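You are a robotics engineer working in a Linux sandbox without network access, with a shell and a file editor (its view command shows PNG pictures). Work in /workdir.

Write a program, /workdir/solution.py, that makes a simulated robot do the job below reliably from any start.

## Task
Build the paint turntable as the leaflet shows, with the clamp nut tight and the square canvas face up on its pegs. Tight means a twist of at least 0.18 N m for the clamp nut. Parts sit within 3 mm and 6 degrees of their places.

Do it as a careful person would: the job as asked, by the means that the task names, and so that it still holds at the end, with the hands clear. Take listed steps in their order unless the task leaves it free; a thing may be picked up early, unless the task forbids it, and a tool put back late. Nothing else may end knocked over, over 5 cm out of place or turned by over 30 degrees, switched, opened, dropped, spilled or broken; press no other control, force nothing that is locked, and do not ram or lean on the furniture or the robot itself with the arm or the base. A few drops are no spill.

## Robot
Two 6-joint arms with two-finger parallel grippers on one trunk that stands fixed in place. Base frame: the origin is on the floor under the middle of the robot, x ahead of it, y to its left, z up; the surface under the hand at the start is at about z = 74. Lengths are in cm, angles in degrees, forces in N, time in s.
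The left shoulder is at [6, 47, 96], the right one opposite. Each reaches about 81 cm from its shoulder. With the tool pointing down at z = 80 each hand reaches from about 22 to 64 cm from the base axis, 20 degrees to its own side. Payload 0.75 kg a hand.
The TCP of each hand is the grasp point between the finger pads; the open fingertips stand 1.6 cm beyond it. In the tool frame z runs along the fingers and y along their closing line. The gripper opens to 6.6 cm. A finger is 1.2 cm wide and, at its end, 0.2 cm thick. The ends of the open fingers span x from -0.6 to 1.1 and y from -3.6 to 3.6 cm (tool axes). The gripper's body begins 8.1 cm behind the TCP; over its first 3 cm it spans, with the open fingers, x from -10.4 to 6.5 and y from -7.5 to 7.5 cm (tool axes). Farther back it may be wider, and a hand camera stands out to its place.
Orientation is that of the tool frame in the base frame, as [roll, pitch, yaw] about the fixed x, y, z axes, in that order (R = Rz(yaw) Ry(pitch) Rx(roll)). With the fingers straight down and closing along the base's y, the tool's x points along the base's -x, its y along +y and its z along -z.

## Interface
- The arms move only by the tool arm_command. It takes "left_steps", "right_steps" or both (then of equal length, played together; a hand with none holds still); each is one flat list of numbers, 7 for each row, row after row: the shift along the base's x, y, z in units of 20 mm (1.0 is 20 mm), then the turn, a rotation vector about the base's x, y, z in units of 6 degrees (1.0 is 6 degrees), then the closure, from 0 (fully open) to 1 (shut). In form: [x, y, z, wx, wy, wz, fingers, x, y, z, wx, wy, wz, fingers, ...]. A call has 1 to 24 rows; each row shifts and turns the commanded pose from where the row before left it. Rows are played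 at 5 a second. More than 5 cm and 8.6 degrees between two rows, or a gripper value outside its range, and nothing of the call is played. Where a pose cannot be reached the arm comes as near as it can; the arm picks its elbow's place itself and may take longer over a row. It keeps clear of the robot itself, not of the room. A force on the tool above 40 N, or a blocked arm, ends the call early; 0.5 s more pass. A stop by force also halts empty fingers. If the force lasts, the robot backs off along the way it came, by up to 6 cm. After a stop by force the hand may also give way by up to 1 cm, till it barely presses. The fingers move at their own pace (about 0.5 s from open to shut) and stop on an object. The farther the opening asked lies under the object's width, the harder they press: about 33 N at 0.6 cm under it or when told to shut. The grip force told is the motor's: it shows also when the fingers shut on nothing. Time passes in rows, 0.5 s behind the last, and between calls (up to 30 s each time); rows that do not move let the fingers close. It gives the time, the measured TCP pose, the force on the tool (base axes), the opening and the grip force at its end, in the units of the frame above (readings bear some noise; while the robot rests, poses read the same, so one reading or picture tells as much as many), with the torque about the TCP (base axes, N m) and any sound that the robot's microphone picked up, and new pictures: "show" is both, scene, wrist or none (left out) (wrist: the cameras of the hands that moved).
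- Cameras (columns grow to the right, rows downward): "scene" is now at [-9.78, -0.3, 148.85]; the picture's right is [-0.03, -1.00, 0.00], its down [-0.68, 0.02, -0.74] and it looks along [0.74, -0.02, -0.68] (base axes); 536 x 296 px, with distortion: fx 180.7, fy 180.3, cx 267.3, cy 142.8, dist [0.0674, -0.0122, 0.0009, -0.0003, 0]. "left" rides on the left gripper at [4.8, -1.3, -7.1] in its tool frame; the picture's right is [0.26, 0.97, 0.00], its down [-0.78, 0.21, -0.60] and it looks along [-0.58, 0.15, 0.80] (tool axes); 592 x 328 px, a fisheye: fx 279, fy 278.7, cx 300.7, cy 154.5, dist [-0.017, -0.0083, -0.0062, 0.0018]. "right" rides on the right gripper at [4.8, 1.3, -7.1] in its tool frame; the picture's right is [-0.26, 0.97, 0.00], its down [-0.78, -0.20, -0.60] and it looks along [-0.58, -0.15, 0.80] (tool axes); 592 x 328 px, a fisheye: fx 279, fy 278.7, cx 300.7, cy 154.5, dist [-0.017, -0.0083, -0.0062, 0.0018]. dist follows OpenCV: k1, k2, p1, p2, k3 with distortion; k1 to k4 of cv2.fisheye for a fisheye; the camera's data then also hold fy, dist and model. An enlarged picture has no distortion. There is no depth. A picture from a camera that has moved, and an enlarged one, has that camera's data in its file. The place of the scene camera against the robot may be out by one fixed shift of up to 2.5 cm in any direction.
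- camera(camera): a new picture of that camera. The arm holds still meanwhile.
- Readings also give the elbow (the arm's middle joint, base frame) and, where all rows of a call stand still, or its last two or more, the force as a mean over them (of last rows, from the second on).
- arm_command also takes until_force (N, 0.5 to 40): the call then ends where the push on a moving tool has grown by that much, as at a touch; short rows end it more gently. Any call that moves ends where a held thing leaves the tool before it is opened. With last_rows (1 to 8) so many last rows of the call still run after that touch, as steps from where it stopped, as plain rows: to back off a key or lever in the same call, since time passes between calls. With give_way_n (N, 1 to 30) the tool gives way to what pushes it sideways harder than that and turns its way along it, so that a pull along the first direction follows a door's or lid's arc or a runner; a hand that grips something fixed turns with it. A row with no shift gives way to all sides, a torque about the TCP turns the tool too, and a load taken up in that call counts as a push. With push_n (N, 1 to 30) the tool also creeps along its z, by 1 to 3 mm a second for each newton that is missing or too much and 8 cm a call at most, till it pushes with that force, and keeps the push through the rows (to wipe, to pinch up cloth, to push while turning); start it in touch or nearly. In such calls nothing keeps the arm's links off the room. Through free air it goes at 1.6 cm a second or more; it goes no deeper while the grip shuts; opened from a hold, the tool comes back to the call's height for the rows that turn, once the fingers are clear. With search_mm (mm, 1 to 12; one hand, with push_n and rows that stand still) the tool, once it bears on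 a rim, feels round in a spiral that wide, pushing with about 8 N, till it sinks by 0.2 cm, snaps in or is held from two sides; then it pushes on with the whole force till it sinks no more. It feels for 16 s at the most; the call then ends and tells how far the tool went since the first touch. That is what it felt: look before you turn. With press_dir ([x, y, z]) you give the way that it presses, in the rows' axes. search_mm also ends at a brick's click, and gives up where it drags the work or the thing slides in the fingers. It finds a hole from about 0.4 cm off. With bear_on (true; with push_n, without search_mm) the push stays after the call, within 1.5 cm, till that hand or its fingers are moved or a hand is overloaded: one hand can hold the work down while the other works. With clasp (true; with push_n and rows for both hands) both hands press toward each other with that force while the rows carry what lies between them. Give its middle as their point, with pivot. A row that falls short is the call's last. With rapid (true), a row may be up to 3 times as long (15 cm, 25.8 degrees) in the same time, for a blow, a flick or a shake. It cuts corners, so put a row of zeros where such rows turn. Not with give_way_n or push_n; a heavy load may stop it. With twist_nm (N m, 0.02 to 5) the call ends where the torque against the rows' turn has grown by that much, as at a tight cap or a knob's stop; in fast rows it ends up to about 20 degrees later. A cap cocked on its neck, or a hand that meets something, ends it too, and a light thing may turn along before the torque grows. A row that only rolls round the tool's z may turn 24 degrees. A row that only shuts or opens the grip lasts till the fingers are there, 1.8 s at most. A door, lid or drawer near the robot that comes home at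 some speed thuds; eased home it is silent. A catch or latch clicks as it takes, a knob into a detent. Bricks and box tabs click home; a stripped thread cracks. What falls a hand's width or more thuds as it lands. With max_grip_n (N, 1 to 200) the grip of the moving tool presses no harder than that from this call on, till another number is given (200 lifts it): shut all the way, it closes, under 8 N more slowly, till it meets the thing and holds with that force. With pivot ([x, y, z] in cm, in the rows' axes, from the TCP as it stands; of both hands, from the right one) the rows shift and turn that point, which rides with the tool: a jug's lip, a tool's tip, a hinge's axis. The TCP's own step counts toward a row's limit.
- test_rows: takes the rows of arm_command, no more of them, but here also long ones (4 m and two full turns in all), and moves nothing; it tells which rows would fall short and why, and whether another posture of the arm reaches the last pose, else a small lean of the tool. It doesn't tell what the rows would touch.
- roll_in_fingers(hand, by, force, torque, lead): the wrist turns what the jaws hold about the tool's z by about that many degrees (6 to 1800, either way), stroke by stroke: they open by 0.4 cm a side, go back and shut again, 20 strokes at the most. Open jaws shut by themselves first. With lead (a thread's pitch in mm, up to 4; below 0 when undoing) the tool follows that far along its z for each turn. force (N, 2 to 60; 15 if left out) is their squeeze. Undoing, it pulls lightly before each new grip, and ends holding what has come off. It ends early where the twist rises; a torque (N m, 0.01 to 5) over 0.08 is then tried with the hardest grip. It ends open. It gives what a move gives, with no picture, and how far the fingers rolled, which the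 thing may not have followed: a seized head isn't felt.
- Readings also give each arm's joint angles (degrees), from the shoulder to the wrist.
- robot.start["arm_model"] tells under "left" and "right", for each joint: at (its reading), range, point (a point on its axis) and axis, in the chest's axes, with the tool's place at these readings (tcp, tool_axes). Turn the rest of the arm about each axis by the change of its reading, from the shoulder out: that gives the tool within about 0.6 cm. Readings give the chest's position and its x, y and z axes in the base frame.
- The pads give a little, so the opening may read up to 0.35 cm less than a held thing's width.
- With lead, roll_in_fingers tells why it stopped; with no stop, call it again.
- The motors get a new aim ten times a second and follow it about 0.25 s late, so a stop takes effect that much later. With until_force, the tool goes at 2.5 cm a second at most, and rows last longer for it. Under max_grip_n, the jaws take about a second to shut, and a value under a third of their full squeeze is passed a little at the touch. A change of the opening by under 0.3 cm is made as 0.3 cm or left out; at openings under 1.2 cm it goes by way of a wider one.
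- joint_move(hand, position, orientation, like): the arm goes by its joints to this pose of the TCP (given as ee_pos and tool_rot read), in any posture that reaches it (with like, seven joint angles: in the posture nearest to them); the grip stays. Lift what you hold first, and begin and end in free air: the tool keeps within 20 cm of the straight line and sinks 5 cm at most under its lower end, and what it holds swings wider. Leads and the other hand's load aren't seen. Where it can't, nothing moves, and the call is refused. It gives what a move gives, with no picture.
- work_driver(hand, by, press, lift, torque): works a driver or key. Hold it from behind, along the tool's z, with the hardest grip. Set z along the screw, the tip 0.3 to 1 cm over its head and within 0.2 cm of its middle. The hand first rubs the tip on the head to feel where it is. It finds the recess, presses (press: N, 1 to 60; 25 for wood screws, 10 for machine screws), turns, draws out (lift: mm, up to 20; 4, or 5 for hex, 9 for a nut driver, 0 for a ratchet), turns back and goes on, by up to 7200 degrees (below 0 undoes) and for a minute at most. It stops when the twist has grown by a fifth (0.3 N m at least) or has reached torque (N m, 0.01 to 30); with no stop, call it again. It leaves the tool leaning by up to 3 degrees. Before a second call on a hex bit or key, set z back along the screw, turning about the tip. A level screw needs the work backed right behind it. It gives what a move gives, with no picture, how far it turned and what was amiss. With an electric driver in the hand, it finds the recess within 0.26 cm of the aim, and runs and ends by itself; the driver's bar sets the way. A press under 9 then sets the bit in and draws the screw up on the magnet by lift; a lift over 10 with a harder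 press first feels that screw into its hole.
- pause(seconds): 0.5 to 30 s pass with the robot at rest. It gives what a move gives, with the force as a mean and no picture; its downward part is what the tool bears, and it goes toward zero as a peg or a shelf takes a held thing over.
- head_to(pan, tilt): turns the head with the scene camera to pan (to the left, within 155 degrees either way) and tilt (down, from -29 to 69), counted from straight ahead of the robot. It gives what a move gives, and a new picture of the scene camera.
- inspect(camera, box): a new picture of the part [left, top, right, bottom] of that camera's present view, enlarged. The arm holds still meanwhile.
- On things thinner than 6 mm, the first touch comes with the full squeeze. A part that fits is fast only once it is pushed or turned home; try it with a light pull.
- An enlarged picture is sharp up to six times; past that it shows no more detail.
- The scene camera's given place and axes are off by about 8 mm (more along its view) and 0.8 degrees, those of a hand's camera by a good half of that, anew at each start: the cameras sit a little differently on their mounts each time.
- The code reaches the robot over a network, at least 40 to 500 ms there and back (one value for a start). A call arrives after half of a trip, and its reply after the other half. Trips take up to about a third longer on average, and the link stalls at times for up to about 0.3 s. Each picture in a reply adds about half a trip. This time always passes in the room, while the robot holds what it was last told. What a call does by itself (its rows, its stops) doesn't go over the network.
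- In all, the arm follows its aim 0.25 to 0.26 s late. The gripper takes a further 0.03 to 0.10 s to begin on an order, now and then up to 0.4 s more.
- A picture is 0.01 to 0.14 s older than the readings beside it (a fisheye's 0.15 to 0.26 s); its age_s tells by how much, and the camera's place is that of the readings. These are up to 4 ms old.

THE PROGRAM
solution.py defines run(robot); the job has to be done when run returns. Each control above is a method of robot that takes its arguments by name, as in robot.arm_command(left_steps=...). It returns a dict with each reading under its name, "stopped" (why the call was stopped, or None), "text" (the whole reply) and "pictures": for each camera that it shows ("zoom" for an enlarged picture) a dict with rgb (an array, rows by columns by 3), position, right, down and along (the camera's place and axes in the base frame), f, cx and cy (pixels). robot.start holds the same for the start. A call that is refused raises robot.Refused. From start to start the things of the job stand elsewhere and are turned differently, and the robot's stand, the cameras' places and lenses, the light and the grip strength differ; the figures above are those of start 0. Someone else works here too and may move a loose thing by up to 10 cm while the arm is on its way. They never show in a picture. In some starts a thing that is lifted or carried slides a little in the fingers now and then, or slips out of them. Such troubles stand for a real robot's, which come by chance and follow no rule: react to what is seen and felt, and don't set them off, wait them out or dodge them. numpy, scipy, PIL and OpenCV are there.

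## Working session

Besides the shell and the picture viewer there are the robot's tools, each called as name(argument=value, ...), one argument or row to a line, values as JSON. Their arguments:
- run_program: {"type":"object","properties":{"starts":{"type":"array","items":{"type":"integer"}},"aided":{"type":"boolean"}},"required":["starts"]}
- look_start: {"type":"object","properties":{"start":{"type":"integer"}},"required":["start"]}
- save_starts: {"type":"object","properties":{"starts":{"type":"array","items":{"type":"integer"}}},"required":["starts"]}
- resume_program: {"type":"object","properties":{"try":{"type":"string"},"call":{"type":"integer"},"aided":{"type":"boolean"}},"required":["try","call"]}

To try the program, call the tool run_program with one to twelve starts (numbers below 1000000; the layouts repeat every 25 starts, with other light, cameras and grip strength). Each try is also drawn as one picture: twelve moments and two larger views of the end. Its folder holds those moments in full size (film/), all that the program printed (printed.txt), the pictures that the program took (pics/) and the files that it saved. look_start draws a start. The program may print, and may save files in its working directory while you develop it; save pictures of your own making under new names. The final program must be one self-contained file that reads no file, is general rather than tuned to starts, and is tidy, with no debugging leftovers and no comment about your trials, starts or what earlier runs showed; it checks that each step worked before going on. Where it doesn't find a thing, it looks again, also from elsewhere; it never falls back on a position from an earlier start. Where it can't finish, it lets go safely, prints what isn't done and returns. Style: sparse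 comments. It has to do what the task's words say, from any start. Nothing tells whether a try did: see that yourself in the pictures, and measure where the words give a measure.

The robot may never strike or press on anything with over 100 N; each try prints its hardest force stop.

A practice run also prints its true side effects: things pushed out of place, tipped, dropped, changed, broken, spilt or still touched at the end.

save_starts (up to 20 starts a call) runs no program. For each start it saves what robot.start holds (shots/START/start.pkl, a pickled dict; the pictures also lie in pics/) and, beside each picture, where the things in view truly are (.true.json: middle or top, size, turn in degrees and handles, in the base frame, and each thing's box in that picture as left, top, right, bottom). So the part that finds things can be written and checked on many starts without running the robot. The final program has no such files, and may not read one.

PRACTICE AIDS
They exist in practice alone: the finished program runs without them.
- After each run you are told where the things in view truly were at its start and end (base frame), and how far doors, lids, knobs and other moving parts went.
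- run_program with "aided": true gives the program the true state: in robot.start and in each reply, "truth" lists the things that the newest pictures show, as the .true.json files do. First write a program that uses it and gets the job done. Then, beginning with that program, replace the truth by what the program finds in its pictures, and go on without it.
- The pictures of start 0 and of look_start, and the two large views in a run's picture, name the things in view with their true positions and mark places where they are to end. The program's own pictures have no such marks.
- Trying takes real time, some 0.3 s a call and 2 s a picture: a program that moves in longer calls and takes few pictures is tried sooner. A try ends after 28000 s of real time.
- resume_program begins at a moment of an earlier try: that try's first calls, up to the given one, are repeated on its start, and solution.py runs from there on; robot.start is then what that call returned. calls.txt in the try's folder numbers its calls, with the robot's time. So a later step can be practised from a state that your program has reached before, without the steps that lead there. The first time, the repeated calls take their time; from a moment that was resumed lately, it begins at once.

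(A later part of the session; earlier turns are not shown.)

run_program(
  starts=[2,6,10,13,17,18],
  aided=true,
)

```text
start 2: the program ran to its end; ended at 2678 s after 1690 calls; force stops 0; side effects: none; picture: runs/070_start2/film.png
truly, at the start (base frame, cm): thrust bearing middle [45.0, 27.4, 75.4], turned 21.0 degrees; turntable hub middle [51.7, 27.4, 77.5], turned -104.0 degrees; turntable arm middle [59.8, 29.8, 75.5], turned -74.0 degrees; turntable arm middle [68.6, 23.9, 75.5], turned 96.0 degrees; thick washer middle [38.3, 38.5, 74.9], turned -24.0 degrees; canvas peg middle [49.1, 36.3, 77.0], turned -147.0 degrees; canvas peg middle [37.9, 1.1, 76.1], turned -142.0 degrees; canvas peg middle [43.3, 14.4, 77.0], turned 55.0 degrees; canvas peg middle [45.5, 40.7, 76.1], turned -66.0 degrees; square canvas middle [55.8, -41.6, 82.5], turned -90.0 degrees; splash wall middle [55.8, -21.9, 80.4], turned 0.0 degrees; splash wall middle [55.8, -26.4, 80.4], turned 0.0 degrees; splash wall middle [55.8, -30.9, 80.4], turned 0.0 degrees; splash wall middle [55.8, -35.4, 80.4], turned 0.0 degrees; clamp nut middle [38.3, 26.5, 75.4], turned 154.0 degrees; turntable base middle [55.8, -4.0, 77.2], turned -90.0 degrees
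truly, at the end (base frame, cm): thrust bearing middle [55.8, -4.1, 77.2], turned -114.0 degrees; turntable hub middle [55.8, -4.1, 80.3], turned -139.0 degrees; turntable arm middle [55.8, -4.1, 80.8], turned -136.0 degrees; turntable arm middle [55.8, -4.1, 80.8], turned -45.0 degrees; thick washer middle [55.8, -4.1, 81.6], turned 140.0 degrees; canvas peg middle [60.2, -8.6, 82.4], turned -90.0 degrees; canvas peg middle [60.3, 0.4, 82.4], turned -3.0 degrees; canvas peg middle [51.3, 0.4, 82.4], turned 87.0 degrees; canvas peg middle [51.2, -8.5, 82.4], turned -55.0 degrees; square canvas middle [55.8, -4.2, 84.4], turned -180.0 degrees; splash wall middle [68.7, -3.9, 81.6], turned 90.0 degrees; splash wall middle [43.0, -4.0, 81.6], turned 90.0 degrees; splash wall middle [55.8, 8.9, 81.6], turned 0.0 degrees; splash wall middle [55.7, -16.7, 81.6], turned 0.0 degrees; clamp nut middle [55.8, -4.1, 82.5], turned 11.0 degrees
Setback: the right arm was stopped: stopped in row 6 (right hand): the held thing left the tool; the commanded
Setback: the left arm cannot reach that far
Setback: the left arm cannot reach that far
Setback: the peg does not go in
Setback: no clear way for the right hand
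The turntable is built.
calls 1690 clock 2678.0 real 3794 cpu 278 mem 787

start 6: the program ran to its end; ended at 2648 s after 1721 calls; force stops 0; side effects: none; picture: runs/070_start6/film.png
truly, at the start (base frame, cm): thrust bearing middle [30.5, 41.1, 75.0], turned 23.0 degrees; turntable hub middle [42.7, 43.2, 76.5], turned 12.0 degrees; turntable arm middle [63.5, 30.5, 75.2], turned 91.0 degrees; turntable arm middle [56.8, 26.0, 75.5], turned -90.0 degrees; thick washer middle [54.2, 38.3, 75.1], turned 166.0 degrees; canvas peg middle [28.3, 18.8, 76.1], turned -52.0 degrees; canvas peg middle [47.5, 15.0, 77.0], turned -120.0 degrees; canvas peg middle [28.1, 35.5, 76.1], turned -130.0 degrees; canvas peg middle [49.5, 32.3, 77.0], turned -140.0 degrees; square canvas middle [45.8, -41.6, 82.5], turned -90.0 degrees; splash wall middle [45.8, -21.9, 80.4], turned 0.0 degrees; splash wall middle [45.8, -26.4, 80.4], turned 0.0 degrees; splash wall middle [45.8, -30.9, 80.4], turned 0.0 degrees; splash wall middle [45.8, -35.4, 80.4], turned 0.0 degrees; clamp nut middle [45.8, 27.1, 75.5], turned -169.0 degrees; turntable base middle [45.8, -4.0, 77.2], turned -90.0 degrees
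truly, at the end (base frame, cm): turntable hub middle [45.8, -4.0, 80.3], turned 128.0 degrees; turntable arm middle [45.8, -4.0, 80.8], turned 42.0 degrees; turntable arm middle [45.8, -4.0, 80.8], turned 132.0 degrees; canvas peg middle [50.1, -8.8, 82.4], turned 41.0 degrees; canvas peg middle [50.6, 0.2, 82.4], turned 14.0 degrees; canvas peg middle [41.1, -8.3, 82.4], turned -35.0 degrees; square canvas middle [45.6, -4.2, 84.4], turned 177.0 degrees; splash wall middle [33.0, -4.2, 81.6], turned 90.0 degrees; splash wall middle [45.8, 8.8, 81.6], turned 0.0 degrees; splash wall middle [58.7, -4.1, 81.6], turned 90.0 degrees; splash wall middle [45.8, -16.9, 81.6], turned 0.0 degrees; clamp nut middle [45.8, -4.0, 82.5], turned -79.0 degrees
Setback: the clamp nut does not go in
Setback: the clamp nut does not go in
Setback: no clear way for the right hand
The turntable is built.
calls 1721 clock 2647.9 real 4219 cpu 268 mem 900

start 10: the program ran to its end; ended at 1592 s after 971 calls; force stops 0; side effects: none; picture: runs/070_start10/film.png
truly, at the start (base frame, cm): thrust bearing middle [63.4, 8.0, 75.1], turned -11.0 degrees; turntable hub middle [43.0, 13.1, 77.5], turned -49.0 degrees; turntable arm middle [62.3, 22.0, 75.5], turned -101.0 degrees; turntable arm middle [54.0, 11.0, 75.5], turned 69.0 degrees; thick washer middle [36.1, 25.9, 75.1], turned -144.0 degrees; canvas peg middle [45.1, 21.1, 77.0], turned 111.0 degrees; canvas peg middle [30.1, 27.4, 77.0], turned 12.0 degrees; canvas peg middle [29.6, 6.7, 77.0], turned 88.0 degrees; canvas peg middle [29.3, 16.9, 77.0], turned 32.0 degrees; square canvas middle [45.8, -51.6, 82.5], turned -90.0 degrees; splash wall middle [45.8, -31.9, 80.4], turned 0.0 degrees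; splash wall middle [45.8, -36.4, 80.4], turned 0.0 degrees; splash wall middle [45.8, -40.9, 80.4], turned 0.0 degrees; splash wall middle [45.8, -45.4, 80.4], turned 0.0 degrees; clamp nut middle [53.0, 29.4, 75.5], turned -98.0 degrees; turntable base middle [45.8, -14.0, 77.2], turned -90.0 degrees
truly, at the end (base frame, cm): thrust bearing middle [45.7, -14.1, 77.2], turned -60.0 degrees; turntable hub middle [45.8, -14.0, 80.3], turned 128.0 degrees; turntable arm middle [45.8, -14.0, 80.8], turned -139.0 degrees; turntable arm middle [45.8, -14.0, 80.8], turned -48.0 degrees; thick washer middle [45.8, -14.0, 81.6], turned 168.0 degrees; canvas peg middle [41.0, -18.3, 82.4], turned -123.0 degrees; canvas peg middle [50.5, -9.8, 82.4], turned -174.0 degrees; canvas peg middle [41.5, -9.2, 82.4], turned -153.0 degrees; canvas peg middle [50.0, -18.8, 82.4], turned -124.0 degrees; square canvas middle [45.5, -14.1, 84.4], turned 177.0 degrees; splash wall middle [45.7, -1.3, 81.6], turned 0.0 degrees; splash wall middle [32.9, -14.1, 81.6], turned 90.0 degrees; splash wall middle [45.7, -26.9, 81.6], turned 0.0 degrees; splash wall middle [58.7, -14.0, 81.6], turned 90.0 degrees; clamp nut middle [45.8, -14.0, 82.5], turned 47.0 degrees
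The turntable is built.
calls 971 clock 1591.8 real 2775 cpu 204 mem 728

start 13: the program ran to its end; ended at 1531 s after 871 calls; force stops 0; side effects: none; picture: runs/070_start13/film.png
truly, at the start (base frame, cm): thrust bearing middle [42.4, 14.9, 75.4], turned 85.0 degrees; turntable hub middle [43.5, 32.9, 77.5], turned 174.0 degrees; turntable arm middle [68.1, 26.6, 75.4], turned -96.0 degrees; turntable arm middle [49.5, 26.0, 75.5], turned -3.0 degrees; thick washer middle [48.9, 15.6, 75.1], turned 87.0 degrees; canvas peg middle [41.1, 40.9, 76.1], turned -93.0 degrees; canvas peg middle [50.0, 31.1, 77.0], turned 105.0 degrees; canvas peg middle [34.3, 15.0, 77.0], turned 53.0 degrees; canvas peg middle [58.7, 39.8, 77.0], turned 10.0 degrees; square canvas middle [50.8, -41.6, 82.5], turned -90.0 degrees; splash wall middle [50.8, -21.9, 80.4], turned 0.0 degrees; splash wall middle [50.8, -26.4, 80.4], turned 0.0 degrees; splash wall middle [50.8, -30.9, 80.4], turned 0.0 degrees; splash wall middle [50.8, -35.4, 80.4], turned 0.0 degrees; clamp nut middle [46.8, 39.1, 75.5], turned -37.0 degrees; turntable base middle [50.8, -4.0, 77.2], turned -90.0 degrees
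truly, at the end (base frame, cm): thrust bearing middle [50.8, -4.1, 77.2], turned 58.0 degrees; turntable hub middle [50.8, -4.0, 80.3], turned 78.0 degrees; turntable arm middle [50.8, -4.0, 80.8], turned 82.0 degrees; turntable arm middle [50.8, -4.0, 80.8], turned -8.0 degrees; thick washer middle [50.8, -4.0, 81.6], turned 162.0 degrees; canvas peg middle [41.1, 40.9, 76.1], turned -93.0 degrees; canvas peg middle [51.7, 2.3, 82.4], turned 125.0 degrees; canvas peg middle [34.3, 15.0, 77.0], turned 53.0 degrees; canvas peg middle [44.5, -3.1, 82.4], turned 8.0 degrees; square canvas middle [50.8, -41.6, 82.5], turned -90.0 degrees; splash wall middle [50.8, -21.8, 80.4], turned 0.0 degrees; splash wall middle [50.8, -26.3, 80.4], turned 0.0 degrees; splash wall middle [50.8, -30.8, 80.4], turned 0.0 degrees; splash wall middle [50.8, -35.3, 80.4], turned 0.0 degrees; clamp nut middle [50.8, -4.0, 82.5], turned 35.0 degrees
Setback: the yellow arm is not where it was
Setback: the yellow arm is not where it was
Setback: the yellow arm did not stay in its place
Setback: the left arm was stopped: stopped in row 4 (left hand): the held thing left the tool; the commanded p
Setback: no hand can push the turntable round
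Setback: no hand can push the turntable round
Setback: no hand can push the turntable round
Not done: the pegs are not all in; the canvas is not on its pegs; the far wall is not in; the right wall is no
calls 871 clock 1531.0 real 2366 cpu 225 mem 645

start 17: the program ran to its end; ended at 1198 s after 637 calls; force stops 0; side effects: none; picture: runs/070_start17/film.png
truly, at the start (base frame, cm): thrust bearing middle [55.8, 29.0, 75.4], turned -133.0 degrees; turntable hub middle [43.7, 22.1, 77.5], turned 67.0 degrees; turntable arm middle [49.8, 21.0, 75.5], turned -90.0 degrees; turntable arm middle [63.9, 9.0, 75.1], turned -92.0 degrees; thick washer middle [58.9, 15.5, 75.1], turned 82.0 degrees; canvas peg middle [48.8, 8.9, 77.0], turned 112.0 degrees; canvas peg middle [50.6, 34.1, 77.0], turned -116.0 degrees; canvas peg middle [32.7, 44.1, 75.1], turned 171.0 degrees; canvas peg middle [28.0, 16.1, 76.1], turned 1.0 degrees; square canvas middle [45.8, -46.5, 82.5], turned -90.0 degrees; splash wall middle [45.8, -26.8, 80.4], turned 0.0 degrees; splash wall middle [45.8, -31.3, 80.4], turned 0.0 degrees; splash wall middle [45.8, -35.8, 80.4], turned 0.0 degrees; splash wall middle [45.8, -40.3, 80.4], turned 0.0 degrees; clamp nut middle [43.2, 28.9, 75.5], turned 26.0 degrees; turntable base middle [45.8, -9.0, 77.2], turned -90.0 degrees
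truly, at the end (base frame, cm): turntable hub middle [45.8, -9.0, 80.3], turned 87.0 degrees; turntable arm middle [45.8, -9.0, 80.8], turned 91.0 degrees; turntable arm middle [45.8, -9.0, 80.8], turned -1.0 degrees; canvas peg middle [37.1, 20.1, 76.1], turned 136.0 degrees; canvas peg middle [50.5, 34.4, 77.0], turned -113.0 degrees; canvas peg middle [32.7, 44.1, 75.1], turned 171.0 degrees; canvas peg middle [28.0, 16.1, 76.1], turned 1.0 degrees; square canvas middle [45.8, -46.5, 82.5], turned -90.0 degrees; splash wall middle [45.8, -26.7, 80.4], turned 0.0 degrees; splash wall middle [45.8, -31.2, 80.4], turned 0.0 degrees; splash wall middle [45.8, -35.7, 80.4], turned 0.0 degrees; splash wall middle [45.8, -40.2, 80.4], turned 0.0 degrees; clamp nut middle [43.2, 28.9, 75.5], turned 26.0 degrees
Setback: the left arm cannot reach that far
Setback: the washer did not stay in its place
Setback: the washer is out of reach
Setback: the fingers missed the washer
Setback: the fingers missed the washer
Setback: the washer is not where it was
Setback: the washer is not where it was
Not done: the washer is not fitted; the clamp nut is not tight; the pegs are not all in; the canvas is not on 
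calls 637 clock 1198.1 real 1679 cpu 184 mem 564

start 18: the program ran to its end; ended at 1910 s after 1115 calls; force stops 0; side effects: none; picture: runs/070_start18/film.png
truly, at the start (base frame, cm): thrust bearing middle [37.8, 15.3, 75.4], turned -150.0 degrees; turntable hub middle [38.0, 23.5, 77.5], turned 176.0 degrees; turntable arm middle [51.8, 31.3, 75.5], turned -86.0 degrees; turntable arm middle [56.8, 26.0, 75.5], turned -90.0 degrees; thick washer middle [62.9, 18.5, 75.1], turned -69.0 degrees; canvas peg middle [61.2, 31.3, 77.0], turned -81.0 degrees; canvas peg middle [29.5, 17.0, 77.0], turned 13.0 degrees; canvas peg middle [43.6, 32.4, 77.0], turned 119.0 degrees; canvas peg middle [28.3, 22.7, 76.2], turned 135.0 degrees; square canvas middle [45.8, -41.6, 82.5], turned -90.0 degrees; splash wall middle [45.8, -21.9, 80.4], turned 0.0 degrees; splash wall middle [45.8, -26.4, 80.4], turned 0.0 degrees; splash wall middle [45.8, -30.9, 80.4], turned 0.0 degrees; splash wall middle [45.8, -35.4, 80.4], turned 0.0 degrees; clamp nut middle [50.1, 14.1, 75.5], turned 5.0 degrees; turntable base middle [45.8, -4.0, 77.2], turned -90.0 degrees
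truly, at the end (base frame, cm): thrust bearing middle [45.8, -4.1, 77.2], turned -60.0 degrees; turntable hub middle [45.8, -4.1, 80.3], turned -139.0 degrees; turntable arm middle [45.8, -4.1, 80.8], turned -135.0 degrees; turntable arm middle [45.8, -4.1, 80.8], turned 135.0 degrees; thick washer middle [45.8, -4.0, 81.6], turned 140.0 degrees; canvas peg middle [50.3, -8.6, 82.4], turned 43.0 degrees; canvas peg middle [41.3, -8.5, 82.4], turned -107.0 degrees; canvas peg middle [50.3, 0.4, 82.4], turned 29.0 degrees; canvas peg middle [41.3, 0.4, 82.4], turned 16.0 degrees; square canvas middle [45.6, -4.2, 84.4], turned 180.0 degrees; splash wall middle [45.7, 8.8, 81.6], turned 0.0 degrees; splash wall middle [58.7, -4.1, 81.6], turned 90.0 degrees; splash wall middle [33.1, -4.2, 81.6], turned 90.0 degrees; splash wall middle [45.8, -16.9, 81.6], turned 0.0 degrees; clamp nut middle [45.8, -4.1, 82.5], turned -129.0 degrees
Setback: the left arm was stopped: stopped in row 6 (left hand): the held thing left the tool; the commanded p
Setback: the left arm was stopped: stopped in row 6 (left hand): the held thing left the tool; the commanded p
Setback: the fingers missed the washer
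Setback: the washer is not where it was
Setback: the fingers missed the washer
Setback: the left arm cannot reach that far
Setback: the left arm was stopped: stopped in row 3 (left hand): the held thing left the tool; the commanded p
The turntable is built.
calls 1115 clock 1910.1 real 2905 cpu 241 mem 777
```

```bash
cd /workdir; ls; ls runs | tail -12; wc -l src/*.py; tail -5 tmp/mem.txt
```

```text
__pycache__
build.py
dev.py
ed.py
head.py
kin.py
pics
runs
shots
solution.py
src
start0
tmp
tools
xl.py
068_start0
068_start1
068_start2
069_start0
069_start1
069_start2
070_start10
070_start13
070_start17
070_start18
070_start2
070_start6
   108 src/a_geom.py
   169 src/b_solid.py
   189 src/c_models.py
   165 src/d_vision.py
   146 src/d_wfind.py
   212 src/e_arm.py
   105 src/f_hand.py
   211 src/g_bench.py
   312 src/h_handle.py
   323 src/i_build.py
   138 src/j_nut.py
   123 src/k_panels.py
   192 src/l_job.py
  2393 total
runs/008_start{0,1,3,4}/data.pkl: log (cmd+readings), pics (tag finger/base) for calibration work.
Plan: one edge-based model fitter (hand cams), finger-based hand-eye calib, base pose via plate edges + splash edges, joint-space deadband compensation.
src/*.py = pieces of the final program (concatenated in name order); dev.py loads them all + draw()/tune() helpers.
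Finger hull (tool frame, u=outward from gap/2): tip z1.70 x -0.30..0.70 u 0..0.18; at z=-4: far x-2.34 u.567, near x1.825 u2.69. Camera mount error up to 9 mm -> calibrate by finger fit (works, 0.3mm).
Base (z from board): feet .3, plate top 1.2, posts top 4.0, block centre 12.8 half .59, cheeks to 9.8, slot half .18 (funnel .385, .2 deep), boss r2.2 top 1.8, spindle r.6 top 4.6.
Joints creep toward the command (tau~25 s) and the READINGS FOLLOW it (no hidden backlash; true-read const to 0.2mm). Picture is 0.22 s old: wait 0.5 s extra after a move. Fisheye centre -0.5 px.
Mem:            3984         381        2911          13         930        3602
  RSS %CPU COMMAND
17532  0.2 /process_api --firecracker-init --addr 0.0.0.0:2024 --max-ws-buffer-size 32768 --block-local-connections --lo
 5080  0.0 bash /dev/fd/3
```

```bash
cd /workdir; cat src/l_job.py
```

```text
# ---------------------------------------------------------------- the job

class Job(Finisher):

    def set_up(self):
        self.find_station()
        self.calibrate()
        self.align_head()
        self.survey()

    def is_home(self, hand, seat, sure):
        """Whether a loose part is seen in its seat. One that hangs above it is noted, to be taken again."""
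        part, height = self.sight_part(hand, seat, seat.entry + 0.3)
        home = height < (seat.safe + 0.1 if seat.rest > 0.5 else 0.3)
        if part.score > 0.42 and not home:
            self.things.append(part)
        return part.score > sure and home

    def install(self, seats):
        """Puts a loose part into one of the seats, unless an earlier try left it there, and checks that it stays."""
        leg, kind = self.leg, seats[0].kind
        if leg:
            self.hover(leg.hand, apply(self.place_of(leg.seat), EZ * (leg.seat.entry + 2)))
        if not (leg and self.is_home(leg.hand, leg.seat, 0.42 if self.found(kind) else 0.28)):
            leg = self.fetch(seats)
            self.insert(leg.hand, leg.seat, leg.tool)
            self.let_go(leg.hand)
            if not self.is_home(leg.hand, leg.seat, 0.25):
                raise Trouble(f"the {kind.name} did not stay in its place")
        self.things = [thing for thing in self.things if thing.kind is not kind or kind.count > 1]
        return leg.seat

    def press_bearing(self):
        """Presses the bearing down its spindle with both fingertips, as upright as the reach allows."""
        options = []
        for hand, lean in itertools.product(self.hands, range(0, 41, 2)):
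            R = tool_axes(heading(self.base[:3, 3] - hand.shoulder), lean * DEG)
            tip = np.array([0.2 + 0.5 * min(lean / 6, 1), 0, FINGERTIP[2]])
            strain = max(hand.strain(hand.joints(pose(apply(self.base, z * EZ) - R @ tip, R))) for z in (2.5, 8.5))
            if strain < 0.95:
                options.append((lean / 10 + strain, hand, R, tip))
        _, hand, R, tip = min(options, key=first)
        self.park(self.other(hand))
        hand.closure = 0.0
        self.travel(hand, pose(apply(self.base, 9 * EZ) - R @ tip, R))
        for _ in range(4):
            bearing, height = self.sight_part(hand, BEARING_SEAT, 3.0)
            if bearing.score < 0.25:
                raise Trouble("the bearing is not on its spindle")
            if height < 0.12:
                self.on_base.append(Thing(BEARING, BEARING_SEAT.T))
                return
            top = apply(self.base, EZ * HUB_SEAT) + 0.08 * flat(heading(self.base[:3, 3] - hand.shoulder)) * (R[2, 2] > -0.99)
            hand.fingers(2.0)
            hand.settle(pose(top + EZ * (height + 0.5) - R @ tip, R), 0.08, tip)
            self.press(hand, R, tip, top, 30)
            hand.go(pose(apply(self.base, 9 * EZ) - R @ tip, R), step=1.5, free=False)
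            hand.fingers(OPENING)
        raise Trouble("the bearing does not go down")

    def fit_bearing(self):
        self.install([BEARING_SEAT])
        self.press_bearing()

    def fit_hub(self):
        if self.wanted(HUB):
            self.install([HUB_PLACE])
            self.on_rotor.append(Thing(HUB, pose()))
            self.sight_rotor(self.leg.hand, QUARTER)

    def fit_yellow(self):
        seat = self.install(YELLOW_SEATS)
        self.rotor = self.rotor @ spin(heading(seat.T[:3, 0]))
        self.on_rotor.append(Thing(YELLOW, YELLOW_SEATS[0].T))

    def fit(self, seat):
        self.install([seat])
        self.on_rotor.append(Thing(seat.kind, seat.T))

    def fit_nut(self):
        self.install([NUT_SEAT])
        self.tighten()
        self.on_rotor.append(Thing(NUT, NUT_SEAT.T))

    def empty_holes(self):
        return [seat for seat in PEG_SEATS
                if not any(thing.kind is PEG and np.linalg.norm(thing.T[:3, 3] - seat.T[:3, 3]) < 1 for thing in self.on_rotor)]

    def count_pegs(self):
        self.park()
        views = [self.witness()]
        seen = [seat for seat in PEG_SEATS for peg in [self.sight_built(views, seat, 0.9)]
                if peg.score > 0.5 and peg.T[2, 3] < self.place_of(seat)[2, 3] + 0.6]
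        self.on_rotor = [thing for thing in self.on_rotor if thing.kind is not PEG] + [Thing(PEG, seat.T) for seat in seen]

    def fit_pegs(self):
        while self.empty_holes():
            self.leg = None
            seat = self.install(self.empty_holes())
            self.on_rotor.append(Thing(PEG, seat.T))
        self.turn_to(45 * DEG, 4 * DEG, np.pi)
        self.count_pegs()
        if self.empty_holes():
            raise Trouble("a peg has left its hole")

    def free_hands(self):
        """Draws the hands back. They set down a loose part, but keep hold of a wall or the canvas."""
        for hand in self.hands:
            hand.rest()
            if hand.held and not hand.gripping(hand.held.kind.width):
                hand.held = None
            if hand.held:
                self.lift(hand, 4.5)
                if hand.held.kind in LOOSE:
                    self.leg = None
                    self.set_aside(hand)
            elif hand.T[2, 3] < BOARD + 18:
                hand.fingers(min(hand.gap + 1, OPENING))
                hand.go(shifted(hand.T, retreat(hand.T) * 4.5), step=1.5, free=False)

    def recover(self):
        """Frees the hands and looks anew at all that may have changed."""
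        self.free_hands()
        self.park()
        self.witness()
        if self.on_rotor:
            hand = min(self.hands, key=lambda hand: np.linalg.norm(hand.shoulder - self.base[:3, 3]))
            self.hover(hand, apply(self.base, 8 * EZ), 9)
            self.sight_rotor(hand, QUARTER)
        if not self.wanted(NUT):
            self.count_pegs()
        self.survey()

    def persist(self, step, recover):
        """Does a step, and after a setback tries it again."""
        for attempt in range(9):
            try:
                if attempt:
                    recover()
                step()
                self.leg = None
                return True
            except Exception as trouble:
                print("Setback:", trouble)
                if not isinstance(trouble, Trouble): import traceback; traceback.print_exc(file=sys.stdout)  #dev
        return False

    def steps(self):
        """For each step what is amiss without it, how it is done, and how the robot recovers from a setback in it."""
        loose = [("the thrust bearing is not pressed home", self.fit_bearing),
                 ("the hub is not fitted", self.fit_hub),
                 ("the yellow arm is not fitted", self.fit_yellow),
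                 ("the blue arm is not fitted", lambda: self.fit(BLUE_SEAT)),
                 ("the washer is not fitted", lambda: self.fit(WASHER_SEAT)),
                 ("the clamp nut is not tight", self.fit_nut),
                 ("the pegs are not all in", self.fit_pegs)]
        panels = [("the canvas is not on its pegs", self.lay_canvas),
                  ("the far wall is not in", lambda: self.stand_wall(3)),
                  ("the right wall is not in", lambda: self.stand_wall(2)),
                  ("the left wall is not in", lambda: self.stand_wall(0)),
                  ("the near wall is not in", lambda: self.stand_wall(1))]
        return [(*step, self.recover) for step in loose] + [(*step, self.free_hands) for step in panels]

    def review(self):
        """What of the finished work is no longer in its place."""
        views = self.witnesses()
        seats = [("the canvas", CANVAS_SEAT)] + [("a wall", wall_seat(side)) for side in range(4)]
        return [f"{name} has left its place" for name, seat in seats for part in [self.sight_built(views, seat, 1.5)]
                if part.score < 0.4 or np.linalg.norm(offset(part.T, self.place_of(seat))[:3]) > 0.5]

    def withdraw(self):
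        """Puts back what is still held and parks the hands."""
        self.free_hands()
        if self.right.held:
            self.put_down(self.right, self.leg.thing.T, self.leg.thing.T @ self.leg.G)
        self.park()


def run(robot):
    job = Job(robot)
    steps = job.steps()
    if job.persist(job.set_up, job.free_hands):
        while steps and job.persist(*steps[0][1:]):
            steps.pop(0)
    undone = [step[0] for step in steps]
    if not undone:
        job.persist(lambda: undone.extend(job.review()), job.free_hands)
    if not job.persist(job.withdraw, job.free_hands):
        undone.append("the hands are not clear")
    print("Not done: " + "; ".join(undone) + "." if undone else "The turntable is built.")
```

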